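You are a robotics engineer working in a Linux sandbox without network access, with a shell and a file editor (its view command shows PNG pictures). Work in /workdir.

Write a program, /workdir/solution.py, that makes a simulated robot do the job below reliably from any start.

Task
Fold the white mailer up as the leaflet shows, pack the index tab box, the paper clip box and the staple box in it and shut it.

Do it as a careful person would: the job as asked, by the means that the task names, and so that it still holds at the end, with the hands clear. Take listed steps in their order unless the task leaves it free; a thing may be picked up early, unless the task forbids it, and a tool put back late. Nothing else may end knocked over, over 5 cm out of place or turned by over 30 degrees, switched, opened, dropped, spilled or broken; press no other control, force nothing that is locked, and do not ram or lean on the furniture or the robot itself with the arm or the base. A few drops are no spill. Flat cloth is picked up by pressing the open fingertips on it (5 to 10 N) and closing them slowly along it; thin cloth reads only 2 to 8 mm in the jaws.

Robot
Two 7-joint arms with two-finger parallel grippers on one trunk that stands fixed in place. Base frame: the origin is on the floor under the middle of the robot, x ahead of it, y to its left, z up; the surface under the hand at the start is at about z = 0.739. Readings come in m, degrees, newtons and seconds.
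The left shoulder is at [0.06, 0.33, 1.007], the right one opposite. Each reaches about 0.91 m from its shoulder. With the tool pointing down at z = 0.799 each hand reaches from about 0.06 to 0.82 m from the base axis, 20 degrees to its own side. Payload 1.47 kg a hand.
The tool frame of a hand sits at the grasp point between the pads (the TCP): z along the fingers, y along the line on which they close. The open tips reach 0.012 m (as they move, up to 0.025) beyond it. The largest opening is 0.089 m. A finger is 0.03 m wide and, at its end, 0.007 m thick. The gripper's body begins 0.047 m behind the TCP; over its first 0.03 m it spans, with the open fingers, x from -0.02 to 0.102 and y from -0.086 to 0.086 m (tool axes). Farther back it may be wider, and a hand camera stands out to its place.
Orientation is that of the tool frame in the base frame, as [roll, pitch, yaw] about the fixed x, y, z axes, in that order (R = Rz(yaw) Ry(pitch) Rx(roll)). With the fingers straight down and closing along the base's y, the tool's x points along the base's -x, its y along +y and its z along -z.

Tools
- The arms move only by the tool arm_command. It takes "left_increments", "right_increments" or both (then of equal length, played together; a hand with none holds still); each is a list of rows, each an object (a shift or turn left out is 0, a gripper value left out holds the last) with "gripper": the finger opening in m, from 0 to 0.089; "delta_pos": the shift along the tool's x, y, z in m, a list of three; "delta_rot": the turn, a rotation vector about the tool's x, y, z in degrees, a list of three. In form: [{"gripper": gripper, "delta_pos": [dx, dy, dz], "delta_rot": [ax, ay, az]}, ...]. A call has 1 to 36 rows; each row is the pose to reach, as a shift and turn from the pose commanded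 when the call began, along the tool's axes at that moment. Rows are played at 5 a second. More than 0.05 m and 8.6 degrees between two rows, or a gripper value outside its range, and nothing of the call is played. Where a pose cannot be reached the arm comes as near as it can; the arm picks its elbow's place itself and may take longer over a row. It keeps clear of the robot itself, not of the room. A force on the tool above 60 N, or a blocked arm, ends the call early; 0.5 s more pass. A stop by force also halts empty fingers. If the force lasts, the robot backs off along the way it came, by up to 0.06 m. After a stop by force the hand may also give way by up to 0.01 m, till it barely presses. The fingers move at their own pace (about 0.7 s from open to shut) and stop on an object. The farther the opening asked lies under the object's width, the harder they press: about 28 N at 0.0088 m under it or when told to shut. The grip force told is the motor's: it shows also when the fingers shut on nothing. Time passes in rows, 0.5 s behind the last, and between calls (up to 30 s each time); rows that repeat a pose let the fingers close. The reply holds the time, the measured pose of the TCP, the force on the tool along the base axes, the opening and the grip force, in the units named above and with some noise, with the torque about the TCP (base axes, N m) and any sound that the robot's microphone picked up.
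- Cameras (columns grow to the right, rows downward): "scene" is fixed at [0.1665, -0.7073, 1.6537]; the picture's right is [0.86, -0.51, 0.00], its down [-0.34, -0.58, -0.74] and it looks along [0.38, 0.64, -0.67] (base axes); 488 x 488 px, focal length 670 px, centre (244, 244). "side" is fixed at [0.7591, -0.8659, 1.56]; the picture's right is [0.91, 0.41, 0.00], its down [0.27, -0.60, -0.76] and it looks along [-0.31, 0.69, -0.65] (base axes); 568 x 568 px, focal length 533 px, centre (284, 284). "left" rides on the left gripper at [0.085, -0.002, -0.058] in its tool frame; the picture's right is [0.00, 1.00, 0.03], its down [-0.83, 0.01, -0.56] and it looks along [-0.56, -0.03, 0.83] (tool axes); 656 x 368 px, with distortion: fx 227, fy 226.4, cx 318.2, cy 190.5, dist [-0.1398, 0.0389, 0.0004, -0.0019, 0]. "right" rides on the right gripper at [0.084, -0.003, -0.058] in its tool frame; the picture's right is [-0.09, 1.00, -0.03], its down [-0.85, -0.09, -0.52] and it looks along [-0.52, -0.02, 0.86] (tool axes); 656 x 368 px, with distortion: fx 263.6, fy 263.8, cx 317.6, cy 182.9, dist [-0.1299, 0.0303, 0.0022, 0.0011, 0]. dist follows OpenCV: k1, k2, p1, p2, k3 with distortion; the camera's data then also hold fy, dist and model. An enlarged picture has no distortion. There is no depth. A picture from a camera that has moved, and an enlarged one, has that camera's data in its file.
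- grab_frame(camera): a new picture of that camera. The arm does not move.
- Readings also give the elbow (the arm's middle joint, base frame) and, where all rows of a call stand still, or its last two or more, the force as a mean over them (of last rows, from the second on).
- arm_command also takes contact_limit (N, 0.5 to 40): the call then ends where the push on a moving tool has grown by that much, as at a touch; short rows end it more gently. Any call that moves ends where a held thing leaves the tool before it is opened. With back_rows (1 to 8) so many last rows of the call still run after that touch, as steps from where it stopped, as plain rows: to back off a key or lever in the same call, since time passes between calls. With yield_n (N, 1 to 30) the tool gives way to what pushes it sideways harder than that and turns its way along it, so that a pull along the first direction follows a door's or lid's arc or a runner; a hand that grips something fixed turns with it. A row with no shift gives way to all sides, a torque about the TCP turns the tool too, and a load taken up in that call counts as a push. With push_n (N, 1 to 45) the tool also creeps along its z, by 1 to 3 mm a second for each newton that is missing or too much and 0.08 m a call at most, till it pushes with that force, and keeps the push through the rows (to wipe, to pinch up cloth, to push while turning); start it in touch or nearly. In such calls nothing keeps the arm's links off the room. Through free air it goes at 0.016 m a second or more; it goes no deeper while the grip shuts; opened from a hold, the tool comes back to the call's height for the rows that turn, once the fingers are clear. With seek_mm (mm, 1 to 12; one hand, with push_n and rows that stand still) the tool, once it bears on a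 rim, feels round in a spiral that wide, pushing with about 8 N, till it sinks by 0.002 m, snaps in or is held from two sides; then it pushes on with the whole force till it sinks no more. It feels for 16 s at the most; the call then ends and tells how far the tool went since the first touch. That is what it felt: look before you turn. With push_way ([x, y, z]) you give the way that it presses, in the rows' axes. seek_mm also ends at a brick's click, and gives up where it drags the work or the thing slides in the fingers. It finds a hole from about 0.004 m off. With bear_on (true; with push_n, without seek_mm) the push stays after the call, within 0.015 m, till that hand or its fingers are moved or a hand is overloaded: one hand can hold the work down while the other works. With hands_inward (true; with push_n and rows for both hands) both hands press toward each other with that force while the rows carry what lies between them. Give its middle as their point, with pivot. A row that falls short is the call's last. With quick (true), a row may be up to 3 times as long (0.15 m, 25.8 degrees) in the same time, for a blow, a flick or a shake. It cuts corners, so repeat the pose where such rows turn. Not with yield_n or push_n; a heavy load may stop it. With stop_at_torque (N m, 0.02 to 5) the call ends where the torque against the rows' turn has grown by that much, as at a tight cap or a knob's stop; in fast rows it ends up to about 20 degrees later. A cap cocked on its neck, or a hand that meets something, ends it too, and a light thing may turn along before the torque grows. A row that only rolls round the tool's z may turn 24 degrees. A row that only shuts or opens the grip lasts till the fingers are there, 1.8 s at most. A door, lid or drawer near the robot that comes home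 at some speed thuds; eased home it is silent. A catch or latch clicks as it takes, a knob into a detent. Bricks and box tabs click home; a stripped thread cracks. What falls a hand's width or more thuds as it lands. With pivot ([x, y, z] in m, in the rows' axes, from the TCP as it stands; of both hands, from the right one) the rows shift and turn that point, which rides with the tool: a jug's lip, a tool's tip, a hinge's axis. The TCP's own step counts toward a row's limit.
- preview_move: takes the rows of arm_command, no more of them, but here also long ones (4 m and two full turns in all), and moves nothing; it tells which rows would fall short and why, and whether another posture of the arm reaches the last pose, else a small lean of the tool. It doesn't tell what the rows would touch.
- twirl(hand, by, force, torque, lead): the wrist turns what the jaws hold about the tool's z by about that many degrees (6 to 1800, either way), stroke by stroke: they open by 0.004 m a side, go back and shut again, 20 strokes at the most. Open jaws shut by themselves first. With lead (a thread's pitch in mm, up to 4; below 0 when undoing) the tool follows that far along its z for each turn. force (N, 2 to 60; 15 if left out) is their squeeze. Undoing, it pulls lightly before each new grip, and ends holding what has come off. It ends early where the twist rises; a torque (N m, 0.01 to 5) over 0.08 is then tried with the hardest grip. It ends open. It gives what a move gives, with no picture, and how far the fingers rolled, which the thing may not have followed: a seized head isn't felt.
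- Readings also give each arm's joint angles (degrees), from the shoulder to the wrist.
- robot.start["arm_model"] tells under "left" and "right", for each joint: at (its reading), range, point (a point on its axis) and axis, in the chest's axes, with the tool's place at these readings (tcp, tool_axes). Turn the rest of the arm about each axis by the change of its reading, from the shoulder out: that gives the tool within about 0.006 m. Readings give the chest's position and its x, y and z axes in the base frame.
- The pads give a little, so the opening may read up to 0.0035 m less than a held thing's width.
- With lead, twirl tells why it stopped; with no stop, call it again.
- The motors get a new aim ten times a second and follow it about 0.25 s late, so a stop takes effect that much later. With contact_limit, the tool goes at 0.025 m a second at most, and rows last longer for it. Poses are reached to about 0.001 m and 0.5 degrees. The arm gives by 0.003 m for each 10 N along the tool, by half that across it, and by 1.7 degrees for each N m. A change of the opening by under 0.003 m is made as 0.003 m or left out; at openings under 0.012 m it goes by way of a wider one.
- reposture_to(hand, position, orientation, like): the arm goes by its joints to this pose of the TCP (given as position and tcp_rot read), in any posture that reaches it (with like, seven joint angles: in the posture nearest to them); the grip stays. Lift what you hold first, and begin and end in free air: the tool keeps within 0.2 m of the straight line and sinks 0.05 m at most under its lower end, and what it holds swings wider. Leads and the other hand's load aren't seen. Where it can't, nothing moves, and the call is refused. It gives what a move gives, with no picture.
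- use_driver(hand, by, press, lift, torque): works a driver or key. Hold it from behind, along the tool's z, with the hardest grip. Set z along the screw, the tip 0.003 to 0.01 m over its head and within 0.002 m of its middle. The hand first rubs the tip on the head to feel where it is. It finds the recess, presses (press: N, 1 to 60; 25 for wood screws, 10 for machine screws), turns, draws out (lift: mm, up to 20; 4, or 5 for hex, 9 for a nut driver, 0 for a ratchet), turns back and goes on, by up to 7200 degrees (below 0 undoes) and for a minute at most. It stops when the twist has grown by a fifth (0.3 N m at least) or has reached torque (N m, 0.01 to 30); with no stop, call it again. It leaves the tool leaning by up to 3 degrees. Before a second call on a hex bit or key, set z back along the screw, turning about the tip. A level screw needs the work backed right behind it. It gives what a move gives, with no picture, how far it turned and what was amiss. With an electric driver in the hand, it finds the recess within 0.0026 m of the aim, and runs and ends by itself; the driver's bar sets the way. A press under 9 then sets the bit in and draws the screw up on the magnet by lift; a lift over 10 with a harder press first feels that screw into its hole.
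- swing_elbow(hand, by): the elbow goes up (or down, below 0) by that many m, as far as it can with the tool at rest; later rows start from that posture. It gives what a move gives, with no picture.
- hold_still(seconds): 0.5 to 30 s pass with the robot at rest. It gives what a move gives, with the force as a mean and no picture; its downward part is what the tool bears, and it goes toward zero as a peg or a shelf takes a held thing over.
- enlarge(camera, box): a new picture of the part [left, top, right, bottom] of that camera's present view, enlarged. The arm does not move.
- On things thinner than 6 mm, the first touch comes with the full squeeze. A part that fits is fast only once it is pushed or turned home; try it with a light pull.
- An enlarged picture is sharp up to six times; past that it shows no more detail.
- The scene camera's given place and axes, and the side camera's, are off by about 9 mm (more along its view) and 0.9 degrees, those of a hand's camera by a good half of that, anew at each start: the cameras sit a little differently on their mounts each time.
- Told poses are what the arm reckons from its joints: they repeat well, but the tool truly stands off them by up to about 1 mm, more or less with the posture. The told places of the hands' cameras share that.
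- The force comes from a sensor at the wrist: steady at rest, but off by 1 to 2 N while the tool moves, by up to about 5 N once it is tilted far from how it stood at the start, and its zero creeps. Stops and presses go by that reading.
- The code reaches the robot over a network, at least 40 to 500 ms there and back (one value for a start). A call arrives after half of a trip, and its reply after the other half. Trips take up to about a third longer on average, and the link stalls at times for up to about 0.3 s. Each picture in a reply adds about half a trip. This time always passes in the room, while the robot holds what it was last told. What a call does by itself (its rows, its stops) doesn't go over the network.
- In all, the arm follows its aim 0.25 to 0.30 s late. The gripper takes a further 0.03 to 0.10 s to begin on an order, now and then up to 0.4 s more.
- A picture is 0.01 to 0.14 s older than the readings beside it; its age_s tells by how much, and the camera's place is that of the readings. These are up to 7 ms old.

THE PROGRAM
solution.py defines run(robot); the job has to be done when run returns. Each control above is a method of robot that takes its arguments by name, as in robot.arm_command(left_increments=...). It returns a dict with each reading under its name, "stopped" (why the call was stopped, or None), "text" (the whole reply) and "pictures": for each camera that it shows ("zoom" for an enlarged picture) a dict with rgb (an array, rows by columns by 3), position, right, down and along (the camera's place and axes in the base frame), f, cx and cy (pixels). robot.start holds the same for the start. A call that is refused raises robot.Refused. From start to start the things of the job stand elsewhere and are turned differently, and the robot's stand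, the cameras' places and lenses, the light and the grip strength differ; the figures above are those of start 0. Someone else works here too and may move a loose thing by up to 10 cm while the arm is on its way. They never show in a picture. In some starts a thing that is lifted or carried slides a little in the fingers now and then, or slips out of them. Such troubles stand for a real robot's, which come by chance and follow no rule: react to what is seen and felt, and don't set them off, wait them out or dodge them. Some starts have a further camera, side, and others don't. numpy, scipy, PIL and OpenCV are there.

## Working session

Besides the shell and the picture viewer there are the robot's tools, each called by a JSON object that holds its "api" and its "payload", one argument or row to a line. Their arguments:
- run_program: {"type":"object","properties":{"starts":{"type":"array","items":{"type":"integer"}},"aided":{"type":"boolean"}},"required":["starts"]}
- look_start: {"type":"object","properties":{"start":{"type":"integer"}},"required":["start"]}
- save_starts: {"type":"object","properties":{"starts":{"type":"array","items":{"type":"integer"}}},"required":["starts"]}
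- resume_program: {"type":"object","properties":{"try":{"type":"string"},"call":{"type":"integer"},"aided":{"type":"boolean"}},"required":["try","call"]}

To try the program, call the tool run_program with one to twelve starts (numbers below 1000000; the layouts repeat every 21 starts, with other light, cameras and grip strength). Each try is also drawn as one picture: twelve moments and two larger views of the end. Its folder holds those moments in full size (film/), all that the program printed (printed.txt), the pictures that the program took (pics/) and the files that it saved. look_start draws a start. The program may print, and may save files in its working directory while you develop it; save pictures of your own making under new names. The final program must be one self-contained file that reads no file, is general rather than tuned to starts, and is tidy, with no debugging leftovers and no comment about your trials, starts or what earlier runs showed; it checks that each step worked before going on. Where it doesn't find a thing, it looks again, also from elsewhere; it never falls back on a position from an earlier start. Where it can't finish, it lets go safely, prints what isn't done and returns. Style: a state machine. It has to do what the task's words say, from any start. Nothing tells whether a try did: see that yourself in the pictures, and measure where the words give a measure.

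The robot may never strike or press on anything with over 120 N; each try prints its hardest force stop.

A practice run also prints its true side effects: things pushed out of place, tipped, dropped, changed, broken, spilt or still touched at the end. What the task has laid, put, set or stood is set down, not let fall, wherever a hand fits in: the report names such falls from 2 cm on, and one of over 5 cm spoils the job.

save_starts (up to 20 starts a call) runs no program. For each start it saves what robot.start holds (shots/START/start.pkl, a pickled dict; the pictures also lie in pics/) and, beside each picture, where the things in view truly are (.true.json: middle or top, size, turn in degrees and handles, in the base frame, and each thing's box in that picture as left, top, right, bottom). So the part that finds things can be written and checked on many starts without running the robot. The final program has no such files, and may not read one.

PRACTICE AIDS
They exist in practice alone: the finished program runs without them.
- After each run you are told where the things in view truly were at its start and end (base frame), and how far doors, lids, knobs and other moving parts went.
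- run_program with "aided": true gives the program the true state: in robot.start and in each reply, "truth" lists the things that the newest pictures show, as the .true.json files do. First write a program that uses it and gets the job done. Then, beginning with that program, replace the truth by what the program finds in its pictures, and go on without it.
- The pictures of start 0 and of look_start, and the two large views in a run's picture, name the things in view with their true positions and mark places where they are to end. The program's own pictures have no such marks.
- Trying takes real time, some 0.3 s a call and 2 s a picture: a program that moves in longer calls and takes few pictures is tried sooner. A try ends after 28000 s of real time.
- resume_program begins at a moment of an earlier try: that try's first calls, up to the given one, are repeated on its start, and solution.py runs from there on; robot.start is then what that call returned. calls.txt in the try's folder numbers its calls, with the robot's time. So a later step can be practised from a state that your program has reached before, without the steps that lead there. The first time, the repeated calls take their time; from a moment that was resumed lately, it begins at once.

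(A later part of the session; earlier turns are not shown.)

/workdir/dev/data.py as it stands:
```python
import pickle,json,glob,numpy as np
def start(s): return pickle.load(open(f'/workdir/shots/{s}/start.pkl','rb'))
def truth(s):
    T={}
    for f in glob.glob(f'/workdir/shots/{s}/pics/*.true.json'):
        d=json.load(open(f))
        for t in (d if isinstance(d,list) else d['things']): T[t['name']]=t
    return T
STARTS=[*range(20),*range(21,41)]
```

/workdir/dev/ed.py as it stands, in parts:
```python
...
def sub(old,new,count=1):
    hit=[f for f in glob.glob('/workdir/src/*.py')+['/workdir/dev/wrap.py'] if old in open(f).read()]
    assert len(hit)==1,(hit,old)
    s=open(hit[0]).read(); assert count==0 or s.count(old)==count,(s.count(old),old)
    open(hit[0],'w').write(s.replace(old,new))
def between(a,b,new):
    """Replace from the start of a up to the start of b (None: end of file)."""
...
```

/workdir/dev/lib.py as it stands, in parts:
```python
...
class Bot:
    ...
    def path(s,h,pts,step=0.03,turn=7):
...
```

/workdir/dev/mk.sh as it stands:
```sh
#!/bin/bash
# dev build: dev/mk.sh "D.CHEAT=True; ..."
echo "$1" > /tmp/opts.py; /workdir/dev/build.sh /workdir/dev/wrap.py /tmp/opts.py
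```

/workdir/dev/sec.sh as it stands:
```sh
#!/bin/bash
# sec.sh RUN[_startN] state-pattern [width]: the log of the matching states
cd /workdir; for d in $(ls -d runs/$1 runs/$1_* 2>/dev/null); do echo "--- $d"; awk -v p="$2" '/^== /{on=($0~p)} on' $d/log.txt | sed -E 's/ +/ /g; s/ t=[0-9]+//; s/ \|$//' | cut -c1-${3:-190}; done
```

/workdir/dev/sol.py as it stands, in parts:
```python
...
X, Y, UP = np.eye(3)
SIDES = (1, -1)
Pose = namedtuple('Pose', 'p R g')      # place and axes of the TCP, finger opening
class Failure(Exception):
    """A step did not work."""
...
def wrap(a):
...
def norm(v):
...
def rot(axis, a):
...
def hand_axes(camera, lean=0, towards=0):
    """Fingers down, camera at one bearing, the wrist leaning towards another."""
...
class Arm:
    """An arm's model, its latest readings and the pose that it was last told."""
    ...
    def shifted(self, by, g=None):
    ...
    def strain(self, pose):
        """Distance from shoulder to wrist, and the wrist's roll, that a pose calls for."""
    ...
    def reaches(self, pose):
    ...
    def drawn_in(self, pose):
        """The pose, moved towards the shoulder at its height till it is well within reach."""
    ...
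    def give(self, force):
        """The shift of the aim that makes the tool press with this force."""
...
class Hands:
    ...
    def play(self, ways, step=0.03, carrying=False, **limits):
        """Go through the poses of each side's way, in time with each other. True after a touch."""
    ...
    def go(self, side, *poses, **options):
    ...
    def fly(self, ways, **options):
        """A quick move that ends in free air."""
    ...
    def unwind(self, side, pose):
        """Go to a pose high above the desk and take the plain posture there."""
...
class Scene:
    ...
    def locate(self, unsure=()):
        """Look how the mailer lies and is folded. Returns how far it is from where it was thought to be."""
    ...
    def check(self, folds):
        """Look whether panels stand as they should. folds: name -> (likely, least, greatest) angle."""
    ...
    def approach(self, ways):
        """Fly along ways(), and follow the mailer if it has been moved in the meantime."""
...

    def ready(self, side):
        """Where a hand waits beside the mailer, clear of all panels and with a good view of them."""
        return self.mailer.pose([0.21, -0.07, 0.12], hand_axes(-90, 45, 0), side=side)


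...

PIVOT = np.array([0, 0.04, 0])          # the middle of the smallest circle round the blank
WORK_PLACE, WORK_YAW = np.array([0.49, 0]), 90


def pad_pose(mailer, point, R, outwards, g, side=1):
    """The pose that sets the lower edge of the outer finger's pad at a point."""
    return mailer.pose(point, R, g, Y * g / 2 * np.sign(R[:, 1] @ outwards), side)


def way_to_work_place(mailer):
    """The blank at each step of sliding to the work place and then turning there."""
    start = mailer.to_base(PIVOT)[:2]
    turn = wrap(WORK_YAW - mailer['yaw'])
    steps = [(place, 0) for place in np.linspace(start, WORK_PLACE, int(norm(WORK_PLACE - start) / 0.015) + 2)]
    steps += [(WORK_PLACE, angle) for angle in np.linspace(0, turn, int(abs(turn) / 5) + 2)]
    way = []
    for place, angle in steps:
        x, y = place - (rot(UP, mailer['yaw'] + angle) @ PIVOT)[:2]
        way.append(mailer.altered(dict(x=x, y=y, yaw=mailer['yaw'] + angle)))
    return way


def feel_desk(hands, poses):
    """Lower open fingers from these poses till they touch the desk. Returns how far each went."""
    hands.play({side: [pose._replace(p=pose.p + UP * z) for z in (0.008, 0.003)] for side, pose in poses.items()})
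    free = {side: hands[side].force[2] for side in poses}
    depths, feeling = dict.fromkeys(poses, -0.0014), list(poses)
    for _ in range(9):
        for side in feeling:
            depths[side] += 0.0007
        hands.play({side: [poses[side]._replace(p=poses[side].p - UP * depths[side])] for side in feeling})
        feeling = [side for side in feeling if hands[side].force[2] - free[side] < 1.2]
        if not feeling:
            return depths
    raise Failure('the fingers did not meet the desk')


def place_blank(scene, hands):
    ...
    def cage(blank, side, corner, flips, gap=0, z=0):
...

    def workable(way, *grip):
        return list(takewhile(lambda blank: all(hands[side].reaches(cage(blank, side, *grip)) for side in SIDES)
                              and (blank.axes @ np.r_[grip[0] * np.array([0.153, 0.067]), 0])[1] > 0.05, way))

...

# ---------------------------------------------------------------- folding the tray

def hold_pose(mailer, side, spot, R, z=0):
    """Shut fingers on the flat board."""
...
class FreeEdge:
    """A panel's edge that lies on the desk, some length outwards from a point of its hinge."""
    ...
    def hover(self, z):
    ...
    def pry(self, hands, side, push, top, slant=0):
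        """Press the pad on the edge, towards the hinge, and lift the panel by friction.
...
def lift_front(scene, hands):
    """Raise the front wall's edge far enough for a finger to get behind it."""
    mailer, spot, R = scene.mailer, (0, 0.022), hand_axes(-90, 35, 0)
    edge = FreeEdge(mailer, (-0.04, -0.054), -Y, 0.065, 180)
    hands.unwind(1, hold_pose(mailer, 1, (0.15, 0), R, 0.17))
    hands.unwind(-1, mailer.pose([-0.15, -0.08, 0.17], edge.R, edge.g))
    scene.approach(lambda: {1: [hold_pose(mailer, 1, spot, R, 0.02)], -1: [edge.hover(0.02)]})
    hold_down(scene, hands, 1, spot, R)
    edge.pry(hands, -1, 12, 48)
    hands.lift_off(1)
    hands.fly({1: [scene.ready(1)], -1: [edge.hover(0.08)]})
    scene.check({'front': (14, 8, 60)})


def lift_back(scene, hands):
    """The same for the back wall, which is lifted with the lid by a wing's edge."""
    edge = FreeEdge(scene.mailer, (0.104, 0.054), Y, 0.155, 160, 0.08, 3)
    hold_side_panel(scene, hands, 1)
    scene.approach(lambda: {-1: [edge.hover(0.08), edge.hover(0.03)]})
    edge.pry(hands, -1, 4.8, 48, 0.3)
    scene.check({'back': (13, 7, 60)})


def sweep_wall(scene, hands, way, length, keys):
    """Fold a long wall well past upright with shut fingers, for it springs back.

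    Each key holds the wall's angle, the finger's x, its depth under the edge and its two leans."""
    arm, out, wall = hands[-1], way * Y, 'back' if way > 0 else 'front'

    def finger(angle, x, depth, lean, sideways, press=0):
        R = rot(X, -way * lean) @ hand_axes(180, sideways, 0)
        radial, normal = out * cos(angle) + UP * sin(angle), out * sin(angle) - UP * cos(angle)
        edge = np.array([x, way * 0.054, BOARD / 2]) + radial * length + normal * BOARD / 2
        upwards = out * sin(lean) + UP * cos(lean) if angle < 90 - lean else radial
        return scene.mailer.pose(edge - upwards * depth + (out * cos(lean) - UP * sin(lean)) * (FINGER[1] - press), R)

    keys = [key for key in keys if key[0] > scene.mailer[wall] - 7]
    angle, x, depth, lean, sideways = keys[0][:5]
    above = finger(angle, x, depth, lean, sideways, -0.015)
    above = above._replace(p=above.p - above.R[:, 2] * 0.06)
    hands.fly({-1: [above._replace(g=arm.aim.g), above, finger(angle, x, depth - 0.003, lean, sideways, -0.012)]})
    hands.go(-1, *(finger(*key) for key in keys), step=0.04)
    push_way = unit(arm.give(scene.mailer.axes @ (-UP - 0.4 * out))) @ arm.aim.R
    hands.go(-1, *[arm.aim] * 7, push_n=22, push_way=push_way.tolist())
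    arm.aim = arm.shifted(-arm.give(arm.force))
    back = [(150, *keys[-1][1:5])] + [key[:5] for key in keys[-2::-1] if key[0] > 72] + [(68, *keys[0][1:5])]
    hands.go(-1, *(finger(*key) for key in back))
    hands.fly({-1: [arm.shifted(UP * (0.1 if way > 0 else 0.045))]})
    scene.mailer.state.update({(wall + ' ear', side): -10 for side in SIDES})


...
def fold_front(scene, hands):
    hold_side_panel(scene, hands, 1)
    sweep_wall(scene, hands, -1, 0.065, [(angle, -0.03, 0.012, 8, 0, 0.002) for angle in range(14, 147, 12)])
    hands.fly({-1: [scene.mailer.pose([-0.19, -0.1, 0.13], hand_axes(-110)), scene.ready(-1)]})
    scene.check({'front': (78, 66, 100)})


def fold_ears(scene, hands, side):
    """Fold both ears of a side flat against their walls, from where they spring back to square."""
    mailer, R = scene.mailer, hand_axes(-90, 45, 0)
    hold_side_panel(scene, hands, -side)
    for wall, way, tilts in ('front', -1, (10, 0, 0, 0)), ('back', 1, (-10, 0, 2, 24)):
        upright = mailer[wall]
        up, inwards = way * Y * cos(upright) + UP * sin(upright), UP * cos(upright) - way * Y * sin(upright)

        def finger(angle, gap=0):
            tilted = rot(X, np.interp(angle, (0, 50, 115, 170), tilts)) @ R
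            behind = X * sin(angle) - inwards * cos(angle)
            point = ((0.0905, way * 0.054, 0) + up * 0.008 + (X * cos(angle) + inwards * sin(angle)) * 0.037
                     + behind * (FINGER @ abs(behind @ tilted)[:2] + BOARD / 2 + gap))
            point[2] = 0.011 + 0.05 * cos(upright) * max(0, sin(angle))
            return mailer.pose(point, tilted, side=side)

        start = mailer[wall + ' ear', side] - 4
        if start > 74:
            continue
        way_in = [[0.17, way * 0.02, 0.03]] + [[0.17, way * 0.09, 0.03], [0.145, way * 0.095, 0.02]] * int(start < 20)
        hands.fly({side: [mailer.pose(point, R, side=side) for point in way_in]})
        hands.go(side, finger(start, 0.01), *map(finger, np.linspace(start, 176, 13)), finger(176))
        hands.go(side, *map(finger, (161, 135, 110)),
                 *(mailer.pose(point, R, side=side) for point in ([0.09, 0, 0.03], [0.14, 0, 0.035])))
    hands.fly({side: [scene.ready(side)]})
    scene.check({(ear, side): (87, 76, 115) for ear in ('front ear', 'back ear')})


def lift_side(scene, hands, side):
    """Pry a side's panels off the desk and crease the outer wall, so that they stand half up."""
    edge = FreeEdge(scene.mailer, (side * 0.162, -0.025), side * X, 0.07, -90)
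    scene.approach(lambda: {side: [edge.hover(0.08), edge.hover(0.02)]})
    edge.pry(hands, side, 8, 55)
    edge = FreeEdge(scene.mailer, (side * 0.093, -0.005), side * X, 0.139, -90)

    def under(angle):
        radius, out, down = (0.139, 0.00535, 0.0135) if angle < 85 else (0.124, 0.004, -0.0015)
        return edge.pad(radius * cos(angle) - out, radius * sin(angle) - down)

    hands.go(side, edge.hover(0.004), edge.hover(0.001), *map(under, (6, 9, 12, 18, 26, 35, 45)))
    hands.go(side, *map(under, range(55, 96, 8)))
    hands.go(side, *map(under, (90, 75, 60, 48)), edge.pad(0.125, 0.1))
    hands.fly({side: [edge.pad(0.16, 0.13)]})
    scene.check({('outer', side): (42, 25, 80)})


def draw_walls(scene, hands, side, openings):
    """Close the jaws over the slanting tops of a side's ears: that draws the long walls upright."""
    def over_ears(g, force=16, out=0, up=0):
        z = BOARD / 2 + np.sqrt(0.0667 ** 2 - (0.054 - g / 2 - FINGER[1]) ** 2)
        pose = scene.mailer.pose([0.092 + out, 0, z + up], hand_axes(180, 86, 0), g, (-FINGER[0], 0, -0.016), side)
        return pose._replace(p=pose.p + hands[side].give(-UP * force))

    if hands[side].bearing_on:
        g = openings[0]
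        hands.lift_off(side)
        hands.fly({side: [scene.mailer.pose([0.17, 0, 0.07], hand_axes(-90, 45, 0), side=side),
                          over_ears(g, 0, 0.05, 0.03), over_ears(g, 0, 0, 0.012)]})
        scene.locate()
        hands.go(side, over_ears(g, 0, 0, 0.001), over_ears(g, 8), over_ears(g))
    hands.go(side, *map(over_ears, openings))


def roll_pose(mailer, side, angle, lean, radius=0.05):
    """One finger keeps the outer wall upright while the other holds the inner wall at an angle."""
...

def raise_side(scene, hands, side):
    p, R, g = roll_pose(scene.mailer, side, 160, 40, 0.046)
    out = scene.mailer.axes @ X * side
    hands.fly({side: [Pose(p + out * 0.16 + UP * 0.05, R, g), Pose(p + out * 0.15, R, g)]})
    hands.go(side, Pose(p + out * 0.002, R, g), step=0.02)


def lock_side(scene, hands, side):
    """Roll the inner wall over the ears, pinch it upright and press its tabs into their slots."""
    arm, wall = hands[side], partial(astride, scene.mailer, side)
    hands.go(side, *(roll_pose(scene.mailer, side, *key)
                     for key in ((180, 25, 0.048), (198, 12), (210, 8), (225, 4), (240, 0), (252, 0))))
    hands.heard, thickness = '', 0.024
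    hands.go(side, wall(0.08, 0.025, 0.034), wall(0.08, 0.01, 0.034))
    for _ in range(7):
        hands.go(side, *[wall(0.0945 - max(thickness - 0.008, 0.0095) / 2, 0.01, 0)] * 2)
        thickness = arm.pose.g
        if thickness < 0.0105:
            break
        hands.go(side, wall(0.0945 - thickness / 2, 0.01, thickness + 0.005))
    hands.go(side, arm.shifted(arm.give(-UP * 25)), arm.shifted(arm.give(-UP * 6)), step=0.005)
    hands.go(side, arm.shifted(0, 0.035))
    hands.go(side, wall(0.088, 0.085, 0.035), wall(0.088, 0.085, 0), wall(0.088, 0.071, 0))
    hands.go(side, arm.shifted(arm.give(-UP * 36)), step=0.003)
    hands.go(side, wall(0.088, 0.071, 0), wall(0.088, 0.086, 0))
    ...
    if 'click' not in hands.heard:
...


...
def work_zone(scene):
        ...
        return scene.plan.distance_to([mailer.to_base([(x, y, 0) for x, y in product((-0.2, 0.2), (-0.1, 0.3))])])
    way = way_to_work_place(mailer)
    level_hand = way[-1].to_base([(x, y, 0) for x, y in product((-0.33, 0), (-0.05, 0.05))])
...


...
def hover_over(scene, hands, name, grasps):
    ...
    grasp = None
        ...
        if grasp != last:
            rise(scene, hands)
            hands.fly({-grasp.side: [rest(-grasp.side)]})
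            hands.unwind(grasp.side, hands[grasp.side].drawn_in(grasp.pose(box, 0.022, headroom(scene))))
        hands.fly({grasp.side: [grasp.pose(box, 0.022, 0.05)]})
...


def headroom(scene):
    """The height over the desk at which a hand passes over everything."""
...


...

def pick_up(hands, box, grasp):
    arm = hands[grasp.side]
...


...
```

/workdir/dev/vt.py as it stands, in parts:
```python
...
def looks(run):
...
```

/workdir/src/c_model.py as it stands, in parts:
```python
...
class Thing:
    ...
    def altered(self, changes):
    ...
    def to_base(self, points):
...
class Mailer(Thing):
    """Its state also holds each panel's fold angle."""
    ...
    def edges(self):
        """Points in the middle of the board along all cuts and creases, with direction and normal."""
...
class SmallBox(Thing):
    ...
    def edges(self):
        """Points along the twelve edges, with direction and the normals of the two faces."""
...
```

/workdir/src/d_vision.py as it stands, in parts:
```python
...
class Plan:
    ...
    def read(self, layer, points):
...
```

```bash
cd /workdir && cat > /tmp/e.py <<'EOF'
from ed import *
between("PIVOT = np.array","def pad_pose","""PIVOT = np.array([0, 0.04, 0])          # the middle of the smallest circle round the blank
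WORK_YAW = 90


""")
between("def way_to_work_place","def feel_desk",'''def way_to_work_place(scene):
    """The blank at each step of sliding to the work place and then turning there.

    The work place is as near as it can be with the lid's wings still on the desk."""
    mailer = scene.mailer
    for goal in np.linspace((0.49, 0), (0.53, -0.03), 5):
        if scene.plan.read(scene.margin, goal + (-0.185, 0.104)) > 0.01:
            break
    start, turn = mailer.to_base(PIVOT)[:2], wrap(WORK_YAW - mailer['yaw'])
    steps = [(place, 0) for place in np.linspace(start, goal, int(norm(goal - start) / 0.015) + 2)]
    steps += [(goal, angle) for angle in np.linspace(0, turn, int(abs(turn) / 5) + 2)]
    way = []
    for place, angle in steps:
        x, y = place - (rot(UP, mailer['yaw'] + angle) @ PIVOT)[:2]
        way.append(mailer.altered(dict(x=x, y=y, yaw=mailer['yaw'] + angle)))
    return way


''')
between("    def workable(way, *grip):","# ---------------------------------------------------------------- folding the tray",'''    def workable(*grip):
        return list(takewhile(lambda blank: all(hands[side].reaches(cage(blank, side, *grip)) for side in SIDES)
                              and (blank.axes @ np.r_[grip[0] * np.array([0.153, 0.067]), 0])[1] > 0.05,
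                              way_to_work_place(scene)))

    for _ in range(5):
        if len(way_to_work_place(scene)) == 4:
            return
        grip = max(product(product(SIDES, SIDES), product((0, 180), repeat=2)), key=lambda grip: (
            len(workable(*grip)),
            -sum(np.dot(hands[side].strain(cage(mailer, side, *grip)), (500, 1)) ** 2 for side in SIDES)))
        scene.turn_hands({side: cage(mailer, side, *grip) for side in SIDES})
        scene.approach(lambda: {side: [cage(mailer, side, *grip, 0.008, z) for z in (0.12, 0.04)] for side in SIDES})
        way = workable(*grip)
        if not way:
            continue
        depths = feel_desk(hands, {side: cage(mailer, side, *grip, 0.008) for side in SIDES})
        hands.play({side: [cage(blank, side, *grip, 0, 0.0007 - depths[side]) for blank in way] for side in SIDES})
        mailer.state.update(way[-1].state)
        hands.fly({side: [cage(mailer, side, *grip, 0.004), cage(mailer, side, *grip, 0.008, 0.12)] for side in SIDES})
        scene.locate()
    raise Failure('the blank did not come to the work place')


''')
sub("""        if len(way_to_work_place(scene)) == 4:
            return
""","""        goal = way_to_work_place(scene)[-1]
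        if norm(goal.origin - mailer.origin) < 0.012 and abs(goal['yaw'] - mailer['yaw']) < 4:
            return
""")
sub("way = way_to_work_place(mailer)","way = way_to_work_place(scene)")
between("def headroom(scene):","def pick_up","")
sub("""    def ready(self, side):""",'''    def headroom(self):
        """The height at which a hand passes over everything."""
        return self.mailer.edges()[0][:, 2].max() + 0.05 if self.mailer['back'] > 30 else self.mailer['z'] + 0.18

    def rise(self):
        top = self.headroom()
        ways = {side: [arm.drawn_in(arm.shifted(UP * (top - arm.aim.p[2])))]
                for side, arm in self.hands.arms.items() if arm.aim.p[2] < top - 0.01}
        if ways:
            self.hands.fly(ways)

    def turn_hands(self, poses):
        """Turn the hands as in these poses, high up and each out on its own side."""
        def outside(side, pose):
            place = pose.p[0], side * max(side * pose.p[1], 0.26), self.headroom()
            return self.hands[side].drawn_in(pose._replace(p=np.array(place)))

        self.rise()
        self.hands.fly({side: [outside(side, arm.aim)] for side, arm in self.hands.arms.items()})
        for side, pose in poses.items():
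            self.hands.unwind(side, outside(side, pose))

    def ready(self, side):''')
sub("return self.mailer.edges()[0][:, 2].max() + 0.05 if self.mailer['back'] > 30 else self.mailer['z'] + 0.18","return self.mailer['z'] + (0.28 if self.mailer['back'] > 20 else 0.18)")
import re,glob
for f in glob.glob('/workdir/src/*.py'):
    s=open(f).read(); open(f,'w').write(s.replace('rise(scene, hands)','scene.rise()'))
sub("hands[grasp.side].drawn_in(grasp.pose(box, 0.022, headroom(scene))))","hands[grasp.side].drawn_in(grasp.pose(box, 0.022, scene.headroom() - box['z'])))")
sub("""    hands.unwind(1, hold_pose(mailer, 1, (0.15, 0), R, 0.17))
    hands.unwind(-1, mailer.pose([-0.15, -0.08, 0.17], edge.R, edge.g))
""","""    scene.turn_hands({1: hold_pose(mailer, 1, spot, R), -1: edge.hover(0)})
""")
sub("""    scene.rise()
    for side in sorted(SIDES, key=lambda side: side * hands[side].aim.p[1]):
        hands.unwind(side, mailer.pose([0.2, -0.08, 0.26], hand_axes(-90), side=side))
""","""    scene.turn_hands({side: mailer.pose([0.2, -0.08, 0], hand_axes(-90), side=side) for side in SIDES})
""")
sub("[(angle, -0.03, 0.012, 8, 0, 0.002) for angle","[(angle, -0.045, 0.012, 8, -10, 0.002) for angle")
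sub("above = above._replace(p=above.p - above.R[:, 2] * 0.06)","above = above._replace(p=above.p + UP * 0.06)")
sub("scene.check({'back': (13, 7, 60)})","scene.check({'back': (9, 5, 60)})")
between("def lift_side(scene","def draw_walls",'''def lift_side(scene, hands, side):
    """Pry a side's edge off the desk, and take its panels half way up on shut fingers."""
    mailer, R = scene.mailer, rot(Y, 40) @ hand_axes(-90, 7, -90)
    if mailer['outer', side] * 2 + mailer['rim', side] + mailer['inner', side] < 12:
        edge = FreeEdge(mailer, (side * 0.162, -0.025), side * X, 0.07, -90)
        scene.approach(lambda: {side: [edge.hover(0.08), edge.hover(0.02)]})
        edge.pry(hands, side, 8, 55)
    hands.fly({side: [mailer.pose([0.27, -0.014, z], R, g, side=side) for z, g in ((0.08, 0.06), (0.06, 0), (0.03, 0))]})
    hands.go(side, *(mailer.pose([x / 1000, -0.014, z / 1000], R, side=side) for x, z in (
        (250, 8), (240, 7), (229, 7), (223, 17), (215, 28), (206, 38), (195, 50), (180, 70), (160, 85))), step=0.012)
    mailer.state['inner', side] = 30
    scene.check({('outer', side): (38, 15, 80)})


''')
between("def raise_side(scene","def lock_side",'''def raise_side(scene, hands, side):
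    p, R, g = roll_pose(scene.mailer, side, 160, 40, 0.046)
    out = scene.mailer.axes @ X * side
    hands.go(side, Pose(p + out * 0.11, R, g), Pose(p + out * 0.09, R, g), Pose(p + out * 0.002, R, g), step=0.015)


''')
sub("hands.go(side, arm.shifted(arm.give(-UP * 36)), step=0.003)","hands.go(side, arm.shifted(arm.give(-UP * 42)), step=0.003)")
sub("scene.check({(ear, side): (87, 76, 115) for ear","scene.check({(ear, side): (87, 78 if side > 0 else 65, 115) for ear")
EOF
PYTHONPATH=dev python3 /tmp/e.py && dev/mk.sh "D.CHEAT=True; D.ONCE=True" && cat > /tmp/r.py <<'EOF'
import sys; sys.path.insert(0,'/workdir/dev')
from vt import *
S=start(3); A={1:Arm('left',S),-1:Arm('right',S)}
for x,y in (.49,0),(.53,-.03):
    m=Mailer(x+.04,y,.74,90); R=rot(X,8)@hand_axes(180,-10,0); print(A[-1].strain(m.pose([-.045,-.137,.01],R)))
EOF
python3 /tmp/r.py
```

```text
(np.float64(0.611163033402875), np.float64(111.5067074908493))
(np.float64(0.6396195134307602), np.float64(108.19816591052818))
```

{"api": "run_program", "payload": {
  "starts": [3,9,12,1],
  "aided": true
}}

```text
start 3: the program ran to its end; ended at 308 s after 192 calls; force stops 0; side effects: starter box left front ear is still touched; starter box left back ear is still touched; picture: runs/062_start3/film.png
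truly, at the start (base frame, m): white mailer middle [0.615, -0.018, 0.738], turned 111.0 degrees; index tab box middle [0.648, -0.339, 0.745], turned -50.0 degrees; white mailer inside top [0.611, -0.019, 0.74], turned 111.0 degrees; paper clip box middle [0.497, 0.319, 0.745], turned -104.0 degrees; staple box middle [0.574, -0.254, 0.744], turned 93.0 degrees; white mailer left lid wing middle [0.493, -0.178, 0.738], turned to 0.0 degrees (shut 90.0, open 0.0); white mailer left back ear middle [0.576, -0.154, 0.738], turned to 0.0 degrees (shut 90.0, open 0.0); white mailer left inner wall middle [0.685, -0.202, 0.738], turned to 0.0 degrees (shut 90.0, open 0.0); white mailer left wall top middle [0.673, -0.169, 0.738], turned to 0.0 degrees (shut 90.0, open 0.0); white mailer left outer wall middle [0.66, -0.135, 0.738], turned to -0.0 degrees (shut 90.0, open 0.0); white mailer lid middle [0.455, -0.079, 0.738], turned to -0.0 degrees (shut 90.0, open 0.0); white mailer tuck flap middle [0.379, -0.108, 0.738], turned to -0.0 degrees (shut 90.0, open 0.0); white mailer back wall middle [0.534, -0.049, 0.738], turned to -0.0 degrees (shut 90.0, open 0.0); white mailer right lid wing middle [0.417, 0.02, 0.738], turned to 0.0 degrees (shut 90.0, open 0.0); white mailer right back ear middle [0.495, 0.058, 0.738], turned to 0.0 degrees (shut 90.0, open 0.0); white mailer left front ear middle [0.735, -0.094, 0.738], turned to -0.0 degrees (shut 90.0, open 0.0)
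truly, at the end (base frame, m): white mailer middle [0.537, -0.055, 0.738], turned 89.0 degrees; index tab box middle [0.681, -0.351, 0.745], turned -51.0 degrees; white mailer inside top [0.533, -0.054, 0.74], turned 89.0 degrees; paper clip box middle [0.497, 0.319, 0.745], turned -104.0 degrees; staple box middle [0.57, -0.42, 0.744], turned 75.0 degrees; white mailer left back ear middle [0.506, -0.144, 0.768], turned to 88.8 degrees (shut 90.0, open 0.0); white mailer left front ear middle [0.564, -0.146, 0.768], turned to 88.0 degrees (shut 90.0, open 0.0); white mailer right lid wing middle [0.491, 0.052, 0.856], turned to 1.3 degrees (shut 90.0, open 0.0); white mailer left lid wing middle [0.486, -0.16, 0.856], turned to 0.0 degrees (shut 90.0, open 0.0); white mailer left outer wall middle [0.535, -0.181, 0.738], turned to 0.2 degrees (shut 90.0, open 0.0); white mailer right front ear middle [0.567, 0.035, 0.768], turned to 89.8 degrees (shut 90.0, open 0.0); white mailer right back ear middle [0.51, 0.036, 0.768], turned to 89.3 degrees (shut 90.0, open 0.0); white mailer left wall top middle [0.534, -0.216, 0.739], turned to 0.4 degrees (shut 90.0, open 0.0); white mailer lid middle [0.488, -0.054, 0.856], turned to 0.3 degrees (shut 90.0, open 0.0); white mailer right outer wall middle [0.539, 0.071, 0.742], turned to 6.7 degrees (shut 90.0, open 0.0); white mailer back wall middle [0.484, -0.054, 0.771], turned to 92.5 degrees (shut 90.0, open 0.0)
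truly, parts that move: white mailer left lid wing turns from 90 (shut) to 0 (open) degrees: 0 at the start, 0 to 0 on the way, 0 at the end; white mailer left back ear turns from 90 (shut) to 0 (open) degrees: 0 at the start, -17.9 to 171.2 on the way, 88.8 at the end; white mailer left inner wall turns from 90 (shut) to 0 (open) degrees: 0 at the start, 0 to 0.4 on the way, 0.3 at the end; white mailer left wall top turns from 90 (shut) to 0 (open) degrees: 0 at the start, 0 to 0.5 on the way, 0.4 at the end; white mailer left outer wall turns from 90 (shut) to 0 (open) degrees: -0 at the start, -0 to 0.9 on the way, 0.2 at the end; white mailer lid turns from 90 (shut) to 0 (open) degrees: -0 at the start, -0.8 to 13.9 on the way, 0.3 at the end; white mailer tuck flap turns from 90 (shut) to 0 (open) degrees: -0 at the start, -0 to -0 on the way, 0 at the end; white mailer back wall turns from 90 (shut) to 0 (open) degrees: -0 at the start, -0 to 145.4 on the way, 92.5 at the end

start 9: the program ran to its end; ended at 322 s after 177 calls; force stops 0; side effects: starter box left front ear is still touched; starter box left back ear is still touched; picture: runs/062_start9/film.png
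truly, at the start (base frame, m): white mailer middle [0.578, -0.143, 0.743], turned 47.0 degrees; index tab box middle [0.784, -0.352, 0.749], turned -36.0 degrees; white mailer inside top [0.575, -0.141, 0.744], turned 47.0 degrees; paper clip box middle [0.814, -0.194, 0.75], turned 1.0 degrees; staple box middle [0.688, 0.257, 0.749], turned 69.0 degrees; white mailer right lid wing middle [0.525, 0.051, 0.743], turned to 0.0 degrees (shut 90.0, open 0.0); white mailer tuck flap middle [0.394, 0.03, 0.743], turned to -0.0 degrees (shut 90.0, open 0.0); white mailer lid middle [0.453, -0.026, 0.743], turned to -0.0 degrees (shut 90.0, open 0.0); white mailer left wall top middle [0.467, -0.261, 0.743], turned to 0.0 degrees (shut 90.0, open 0.0); white mailer left outer wall middle [0.492, -0.235, 0.743], turned to -0.0 degrees (shut 90.0, open 0.0); white mailer right back ear middle [0.594, -0.002, 0.743], turned to 0.0 degrees (shut 90.0, open 0.0); white mailer left inner wall middle [0.443, -0.287, 0.743], turned to 0.0 degrees (shut 90.0, open 0.0); white mailer left back ear middle [0.438, -0.168, 0.743], turned to 0.0 degrees (shut 90.0, open 0.0); white mailer back wall middle [0.515, -0.084, 0.743], turned to -0.0 degrees (shut 90.0, open 0.0); white mailer left front ear middle [0.562, -0.285, 0.743], turned to -0.0 degrees (shut 90.0, open 0.0); white mailer left lid wing middle [0.38, -0.103, 0.743], turned to 0.0 degrees (shut 90.0, open 0.0)
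truly, at the end (base frame, m): white mailer middle [0.609, -0.076, 0.744], turned 96.0 degrees; index tab box middle [0.784, -0.352, 0.749], turned -36.0 degrees; white mailer inside top [0.605, -0.076, 0.746], turned 96.0 degrees; paper clip box middle [0.691, -0.439, 0.75], turned -19.0 degrees; staple box middle [0.688, 0.257, 0.749], turned 69.0 degrees; white mailer left back ear middle [0.589, -0.17, 0.773], turned to 86.0 degrees (shut 90.0, open 0.0); white mailer left front ear middle [0.647, -0.164, 0.773], turned to 88.5 degrees (shut 90.0, open 0.0); white mailer right lid wing middle [0.55, 0.023, 0.863], turned to 1.3 degrees (shut 90.0, open 0.0); white mailer left lid wing middle [0.57, -0.188, 0.86], turned to -0.7 degrees (shut 90.0, open 0.0); white mailer left outer wall middle [0.622, -0.201, 0.743], turned to 1.0 degrees (shut 90.0, open 0.0); white mailer right front ear middle [0.63, 0.017, 0.776], turned to 87.5 degrees (shut 90.0, open 0.0); white mailer right back ear middle [0.572, 0.01, 0.776], turned to 89.7 degrees (shut 90.0, open 0.0); white mailer left wall top middle [0.625, -0.237, 0.743], turned to 0.2 degrees (shut 90.0, open 0.0); white mailer lid middle [0.56, -0.083, 0.862], turned to -0.2 degrees (shut 90.0, open 0.0); white mailer right outer wall middle [0.597, 0.049, 0.747], turned to 0.5 degrees (shut 90.0, open 0.0); white mailer left inner wall middle [0.628, -0.272, 0.743], turned to 0.2 degrees (shut 90.0, open 0.0)
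truly, parts that move: white mailer right lid wing turns from 90 (shut) to 0 (open) degrees: 0 at the start, 0 to 4.4 on the way, 1.3 at the end; white mailer tuck flap turns from 90 (shut) to 0 (open) degrees: -0 at the start, -0 to -0 on the way, 0 at the end; white mailer lid turns from 90 (shut) to 0 (open) degrees: -0 at the start, -0.3 to 13.2 on the way, -0.2 at the end; white mailer left wall top turns from 90 (shut) to 0 (open) degrees: 0 at the start, 0 to 0.6 on the way, 0.2 at the end; white mailer left outer wall turns from 90 (shut) to 0 (open) degrees: -0 at the start, -0 to 2.6 on the way, 1 at the end; white mailer right back ear turns from 90 (shut) to 0 (open) degrees: 0 at the start, -18.9 to 172 on the way, 89.7 at the end; white mailer left inner wall turns from 90 (shut) to 0 (open) degrees: 0 at the start, 0 to 0.4 on the way, 0.2 at the end; white mailer left back ear turns from 90 (shut) to 0 (open) degrees: 0 at the start, -18.9 to 171.3 on the way, 86 at the end

start 12: the program ran to its end; ended at 45 s after 24 calls; force stops 0; side effects: kit cards broken; the hand isn't clear of kit cards; picture: runs/062_start12/film.png
truly, at the start (base frame, m): white mailer middle [0.513, 0.039, 0.737], turned -90.0 degrees; index tab box middle [0.878, -0.277, 0.743], turned -166.0 degrees; white mailer inside top [0.517, 0.039, 0.739], turned -90.0 degrees; paper clip box middle [0.651, -0.209, 0.744], turned 108.0 degrees; staple box middle [0.388, 0.296, 0.744], turned -135.0 degrees; white mailer left front ear middle [0.428, 0.153, 0.737], turned to -0.0 degrees (shut 90.0, open 0.0); white mailer left outer wall middle [0.513, 0.165, 0.737], turned to -0.0 degrees (shut 90.0, open 0.0); white mailer left wall top middle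 [0.513, 0.201, 0.737], turned to 0.0 degrees (shut 90.0, open 0.0); white mailer front wall middle [0.427, 0.039, 0.737], turned to 0.0 degrees (shut 90.0, open 0.0); white mailer left inner wall middle [0.513, 0.236, 0.737], turned to 0.0 degrees (shut 90.0, open 0.0); white mailer right inner wall middle [0.513, -0.158, 0.737], turned to 0.0 degrees (shut 90.0, open 0.0); white mailer left back ear middle [0.598, 0.152, 0.737], turned to 0.0 degrees (shut 90.0, open 0.0); white mailer right wall top middle [0.513, -0.123, 0.737], turned to 0.0 degrees (shut 90.0, open 0.0); white mailer back wall middle [0.599, 0.039, 0.737], turned to -0.0 degrees (shut 90.0, open 0.0); white mailer right front ear middle [0.428, -0.075, 0.737], turned to -0.0 degrees (shut 90.0, open 0.0); white mailer right outer wall middle [0.513, -0.087, 0.737], turned to -0.0 degrees (shut 90.0, open 0.0)
truly, at the end (base frame, m): white mailer middle [0.513, 0.039, 0.737], turned -90.0 degrees; index tab box middle [0.88, -0.278, 0.743], turned -166.0 degrees; white mailer inside top [0.517, 0.039, 0.739], turned -90.0 degrees; paper clip box middle [0.651, -0.209, 0.744], turned 108.0 degrees; staple box middle [0.388, 0.296, 0.744], turned -135.0 degrees; white mailer right lid wing middle [0.684, -0.067, 0.737], turned to 0.0 degrees (shut 90.0, open 0.0); white mailer right back ear middle [0.598, -0.075, 0.737], turned to 0.0 degrees (shut 90.0, open 0.0); white mailer tuck flap middle [0.765, 0.039, 0.737], turned to -0.0 degrees (shut 90.0, open 0.0); white mailer left inner wall middle [0.513, 0.236, 0.737], turned to 0.0 degrees (shut 90.0, open 0.0); white mailer right inner wall middle [0.513, -0.158, 0.737], turned to 0.0 degrees (shut 90.0, open 0.0); white mailer lid middle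 [0.684, 0.039, 0.737], turned to -0.0 degrees (shut 90.0, open 0.0); white mailer left wall top middle [0.513, 0.201, 0.737], turned to 0.0 degrees (shut 90.0, open 0.0); white mailer left front ear middle [0.428, 0.153, 0.737], turned to -0.0 degrees (shut 90.0, open 0.0); white mailer right wall top middle [0.513, -0.123, 0.737], turned to 0.0 degrees (shut 90.0, open 0.0); window monitor middle [1.187, -0.09, 0.86], turned 93.0 degrees; white mailer left outer wall middle [0.513, 0.165, 0.737], turned to -0.0 degrees (shut 90.0, open 0.0)
truly, parts that move: white mailer left front ear turns from 90 (shut) to 0 (open) degrees: -0 at the start, -0 to -0 on the way, -0 at the end; white mailer left outer wall turns from 90 (shut) to 0 (open) degrees: -0 at the start, -0 to -0 on the way, -0 at the end; white mailer left wall top turns from 90 (shut) to 0 (open) degrees: 0 at the start, 0 to 0 on the way, 0 at the end; white mailer front wall turns from 90 (shut) to 0 (open) degrees: 0 at the start, 0 to 0 on the way, 0 at the end; white mailer left inner wall turns from 90 (shut) to 0 (open) degrees: 0 at the start, 0 to 0 on the way, 0 at the end; white mailer right inner wall turns from 90 (shut) to 0 (open) degrees: 0 at the start, 0 to 0 on the way, 0 at the end; white mailer left back ear turns from 90 (shut) to 0 (open) degrees: 0 at the start, 0 to 0 on the way, 0 at the end; white mailer right wall top turns from 90 (shut) to 0 (open) degrees: 0 at the start, 0 to 0 on the way, 0 at the end

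start 1: the program ran to its end; ended at 351 s after 186 calls; force stops 0; side effects: starter box left front ear is still touched; picture: runs/062_start1/film.png
truly, at the start (base frame, m): white mailer middle [0.577, -0.094, 0.745], turned 62.0 degrees; index tab box middle [0.614, -0.349, 0.751], turned 115.0 degrees; white mailer inside top [0.574, -0.092, 0.746], turned 62.0 degrees; paper clip box middle [0.732, -0.202, 0.753], turned -155.0 degrees; staple box middle [0.749, 0.296, 0.752], turned 57.0 degrees; white mailer left inner wall middle [0.483, -0.267, 0.745], turned to 0.0 degrees (shut 90.0, open 0.0); white mailer left wall top middle [0.5, -0.236, 0.745], turned to 0.0 degrees (shut 90.0, open 0.0); white mailer left front ear middle [0.598, -0.234, 0.745], turned to -0.0 degrees (shut 90.0, open 0.0); white mailer left outer wall middle [0.517, -0.205, 0.745], turned to -0.0 degrees (shut 90.0, open 0.0); white mailer right lid wing middle [0.477, 0.081, 0.745], turned to 0.0 degrees (shut 90.0, open 0.0); white mailer left back ear middle [0.448, -0.153, 0.745], turned to 0.0 degrees (shut 90.0, open 0.0); white mailer front wall middle [0.653, -0.135, 0.745], turned to 0.0 degrees (shut 90.0, open 0.0); white mailer tuck flap middle [0.355, 0.027, 0.745], turned to -0.0 degrees (shut 90.0, open 0.0); white mailer right back ear middle [0.556, 0.047, 0.745], turned to 0.0 degrees (shut 90.0, open 0.0); white mailer lid middle [0.426, -0.012, 0.745], turned to -0.0 degrees (shut 90.0, open 0.0); white mailer back wall middle [0.501, -0.052, 0.745], turned to -0.0 degrees (shut 90.0, open 0.0)
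truly, at the end (base frame, m): white mailer middle [0.547, -0.136, 0.745], turned 86.0 degrees; index tab box middle [0.692, -0.349, 0.751], turned 116.0 degrees; white mailer inside top [0.543, -0.136, 0.746], turned 86.0 degrees; paper clip box middle [0.593, -0.428, 0.753], turned -176.0 degrees; staple box middle [0.749, 0.296, 0.752], turned 57.0 degrees; white mailer right inner wall middle [0.559, 0.048, 0.781], turned to 39.3 degrees (shut 90.0, open 0.0); white mailer front wall middle [0.608, -0.14, 0.776], turned to 77.6 degrees (shut 90.0, open 0.0); white mailer left front ear middle [0.586, -0.212, 0.779], turned to 135.4 degrees (shut 90.0, open 0.0); white mailer right wall top middle [0.557, 0.025, 0.756], turned to 3.6 degrees (shut 90.0, open 0.0); white mailer back wall middle [0.461, -0.13, 0.749], turned to 6.8 degrees (shut 90.0, open 0.0); white mailer right front ear middle [0.59, -0.049, 0.781], turned to 90.0 degrees (shut 90.0, open 0.0); white mailer right outer wall middle [0.555, -0.011, 0.75], turned to 8.7 degrees (shut 90.0, open 0.0); white mailer left outer wall middle [0.539, -0.262, 0.745], turned to 0.1 degrees (shut 90.0, open 0.0); white mailer left back ear middle [0.455, -0.244, 0.749], turned to 1.3 degrees (shut 90.0, open 0.0); white mailer right back ear middle [0.47, -0.017, 0.749], turned to 1.2 degrees (shut 90.0, open 0.0); white mailer left wall top middle [0.537, -0.297, 0.745], turned to 1.0 degrees (shut 90.0, open 0.0)
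truly, parts that move: white mailer left inner wall turns from 90 (shut) to 0 (open) degrees: 0 at the start, 0 to 1.3 on the way, 1.2 at the end; white mailer left wall top turns from 90 (shut) to 0 (open) degrees: 0 at the start, 0 to 1.2 on the way, 1 at the end; white mailer left front ear turns from 90 (shut) to 0 (open) degrees: -0 at the start, -8.5 to 172 on the way, 135.4 at the end; white mailer left outer wall turns from 90 (shut) to 0 (open) degrees: -0 at the start, -0.1 to 8.7 on the way, 0.1 at the end; white mailer right lid wing turns from 90 (shut) to 0 (open) degrees: 0 at the start, -0.2 to 1.8 on the way, -0.2 at the end; white mailer left back ear turns from 90 (shut) to 0 (open) degrees: 0 at the start, -0.4 to 7.7 on the way, 1.3 at the end; white mailer front wall turns from 90 (shut) to 0 (open) degrees: 0 at the start, 0 to 141.9 on the way, 77.6 at the end; white mailer tuck flap turns from 90 (shut) to 0 (open) degrees: -0 at the start, -0 to 0.3 on the way, 0.3 at the end
```

```bash
cd /workdir && dev/sec.sh 062_start12 'make room' 170 | tail -14; dev/sec.sh 062_start3 'lock the first' 150 | tail -19;  dev/sec.sh 062_start9 'lock the first' 150 | tail -19 | head -8; dev/sec.sh 062_start1 'lift the back' 150 | tail -14
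```

```text
--- runs/062_start12
== make room call 15
#16 hover_over L(-381.7 -131.5 239.5) F(0 -0 0)
#17 unwind R(319.9 335.2 191.0) F(0 -0 -0)
#18 unwind R(320.8 331.5 196.1) F(0 0 0) o75.2
#19 hover_over R(319.6 353.9 71.1) F(-1 0 1) o75.2
 box4 index True 0.94 877 -279 737 err(-1.3 -1.6) 0.0 size -3.4 -2.0 1.0
#21 pick_up R(321.3 348.8 40.9) F(0 0 1) o75.2
#22 pick_up R(320.9 347.4 13.0) F(-0 0 -0) o75.2
#23 pick_up R(320.4 350.8 7.3) F(0 -0 0) o45.6 heard: crack stopped in row 2 (right hand): the held thing left the tool | ind(880 -278 743 y-166 t0)
#24 pick_up R(319.4 353.0 11.4) F(0 0 -1) o48.3
!! FAILURE make room : the fingers missed the index tab box
#174 lift_side L(159.8 -14.2 85.6) F(1 -1 0) | x=534 i+=50 r+=16 o+=26
 look21 0.81 err(-1.1 0.3 -0.2) r+=20/16 i+=46/50
 check o+=25 err(-1.1 0.3 -0.2) r+=20/16 i+=46/50
#177 lift_off R(-144.5 -0.3 34.7) F(0 0 -1) | x=532 y=-53 fe-=94 i+=24 r+=4 o+=9
#178 draw_walls R(-74.9 -0.2 94.7) F(-0 -0 -0) o77.6 | x=536 fe-=89
 look22 0.71 err(0.2 0.9 0.4) fe+=97/90 be+=96/89 fe-=80/89
#181 draw_walls R(-75.6 -0.3 79.3) F(0 -1 12) o77.2 | back=65
#182 draw_walls R(-74.6 -0.1 76.2) F(1 -1 10) o52.0 | back=77 front=78
#183 raise_side L(73.9 -14.3 71.0) F(-0 0 0) o60.0 | o+=7
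#184 draw_walls R(-75.5 0.2 67.7) F(-0 -0 10) o20.0 | y=-55 front=92
#185 lock_side L(83.2 -14.3 24.4) F(-0 0 -0) o23.6
#186 lock_side L(80.2 -12.0 10.2) F(-0 0 -0) o33.6 | back=92
#187 lock_side L(87.6 -12.9 9.6) F(2 -1 -0) o2.8
#188 lock_side L(87.4 -12.8 9.3) F(2 -1 5) o3.2
#189 lock_side L(87.6 -12.4 9.8) F(-0 0 -0) o34.8
#190 lock_side L(88.7 -12.3 70.6) F(-0 0 -0)
#191 lock_side L(90.0 -8.5 58.9) F(1 2 20)
#192 lock_side L(88.9 -11.8 85.9) F(-0 -0 -0)
!! FAILURE lock the first side : the tabs did not click home
 CHECK FAILED the panel ('outer', 1) stands at 14 degrees
 check o+=15 err(-0.9 0.5 0.0) back=73/66 be-=84/89
#162 lift_off R(-145.6 -0.4 34.1) F(-1 -1 -1) | x=577 y=-81 yaw=88 o-=0 back=64 fe-=86 o+=0 r+=4 i+=35
#163 draw_walls R(-75.5 0.8 93.6) F(-1 -0 -1) o77.5 | x=606 y=-77 yaw=97 be-=87 back=60 fe-=89
 LOOK20 FAILED
 look20 0.18 err(-27.9 48.5 -11.0) back=73/60 o+=15/1 r+=15/4 i+=64/35 fe-=77/89
#166 draw_walls R(-76.3 -0.1 79.6) F(-1 -2 10) o77.3 | x=608
#167 draw_walls R(-76.3 -0.0 76.6) F(-2 -2 11) o53.1 | back=73 fe-=88 front=73
#99 feel_desk R(90.9 178.8 5.9) F(-0 0 -0) o79.6
#100 feel_desk R(90.7 179.4 3.1) F(-0 0 0) o79.6
#101 feel_desk R(90.8 178.3 3.1) F(-1 0 0) o79.6
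#102 feel_desk R(91.0 178.7 3.1) F(0 0 1) o80.1
#103 pry R(89.4 171.1 2.7) F(-1 3 3) o80.3
#104 pry R(89.1 170.5 2.5) F(1 6 2) o80.7
#105 pry R(89.1 170.5 2.5) F(1 6 2) o80.7
#106 pry R(88.6 170.4 5.6) F(-0 5 -0) o80.3
#107 pry R(88.7 165.7 37.9) F(-1 5 -0) o80.3 | lid=7 back=9
#108 pry R(88.6 157.0 63.4) F(-0 5 -0) o80.3 | w+=2 lid=12 back=15
#109 pry R(88.8 117.6 114.8) F(-0 0 0) o79.6 | lid=-2 back=6
#110 pry R(90.3 181.1 88.4) F(0 1 -0) o79.6
 look14 0.84 err(1.5 0.6 0.2) fe+=4/0
 check back=8 err(1.5 0.6 0.2) fe+=4/0
```

```bash
cd /workdir && for r in 059_start16 062_start3 062_start1 062_start9; do echo $r; grep -E 'box[0-9]|pick_up' runs/$r/log.txt | awk '/box[0-9]/{b=$0;n=0} /pick_up/{n++; if(n==1){o=$0; sub(/.* o/,"",o)} if(n==3){print b; print "   open",o,$0}}' | sed -E 's/ +/ /g' | cut -c1-130; done; grep -E '^ *(2[2-4])' runs/062_start12/calls.txt | cut -c1-420; python3 - <<'EOF'
import sys; sys.path.insert(0,'/workdir/dev')
from vt import *
print(looks('062_start12')[-1]['T']['index tab box'])
EOF
```

```text
059_start16
 box4 index True 0.95 860 -60 746 err(-0.8 1.9) -0.1 size 0.2 -0.2 -1.0
 open 72.8 | #14 t=45 pick_up L(-33.1 -322.5 12.1) F(-0 0 0) o50.8 |
 box6 paper True 0.96 586 354 746 err(-1.1 0.3) -0.2 size -0.6 -0.7 0.0
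 open 67.7 | #28 t=69 pick_up L(290.0 38.2 4.6) F(-0 0 -0) o46.4 |
 box8 stapl True 0.98 794 -364 746 err(0.6 -0.5) 0.4 size -1.7 -0.7 0.0
 open 55.9 | #42 t=93 pick_up R(-353.4 -340.5 7.3) F(1 0 1) o35.5 |
 box29 index True 0.96 700 -234 746 err(-0.7 -0.5) 0.3 size -0.7 -0.7 -1.0
 open 73.6 | #197 t=407 pick_up R(-241.3 -261.4 6.8) F(-0 0 2) o50.8 |
 box32 paper True 0.96 590 391 746 err(-1.3 -0.2) -0.2 size -0.9 -0.9 0.0
 open 68.0 | #214 t=441 pick_up L(402.6 -140.0 6.3) F(1 -0 0) o46.4 |
 box35 stapl True 0.98 700 -381 746 err(-0.3 -0.7) -0.2 size -1.6 -0.6 0.0
 open 57.6 | #231 t=478 pick_up R(-377.9 -267.3 6.0) F(-0 0 0) o31.6 |
062_start3
 box4 index True 0.96 647 -338 737 err(-1.5 0.9) 0.1 size 0.3 0.0 -1.0
 open 70.0 | #23 t=44 pick_up R(-310.9 84.3 4.1) F(-0 0 0) o48.4 |
 box6 stapl True 0.97 575 -254 737 err(0.9 0.4) -0.1 size -1.3 -0.3 0.0
 open 58.8 | #39 t=68 pick_up R(-205.4 121.3 4.9) F(-0 -0 0) o36.8 |
062_start1
 box4 index True 0.96 613 -350 740 err(-1.5 -0.8) 0.5 size -1.2 -0.9 0.0
 open 73.9 | #23 t=47 pick_up R(-207.7 -153.1 5.0) F(-1 0 1) o52.8 |
 box6 paper True 0.95 731 -204 740 err(-1.4 -2.4) 0.3 size -1.0 -0.6 -1.0
 open 65.6 | #39 t=74 pick_up R(-22.9 -188.1 4.3) F(-0 0 1) o44.0 |
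062_start9
 box4 paper True 0.93 813 -194 742 err(-0.6 0.3) 0.1 size 0.3 -0.2 0.0
 open 69.2 | #23 t=45 pick_up R(116.1 -197.5 7.6) F(1 -1 2) o48.8 |
22 41.5 s arm_command
23 43.5 s arm_command
24 44.6 s arm_command
{'name': 'index tab box', 'centre': [0.878, -0.277, 0.743], 'size': [0.097, 0.054, 0.015], 'yaw': -166.0, 'tilt': 0, 'foot_top_z': [0.736, 0.751]}
```

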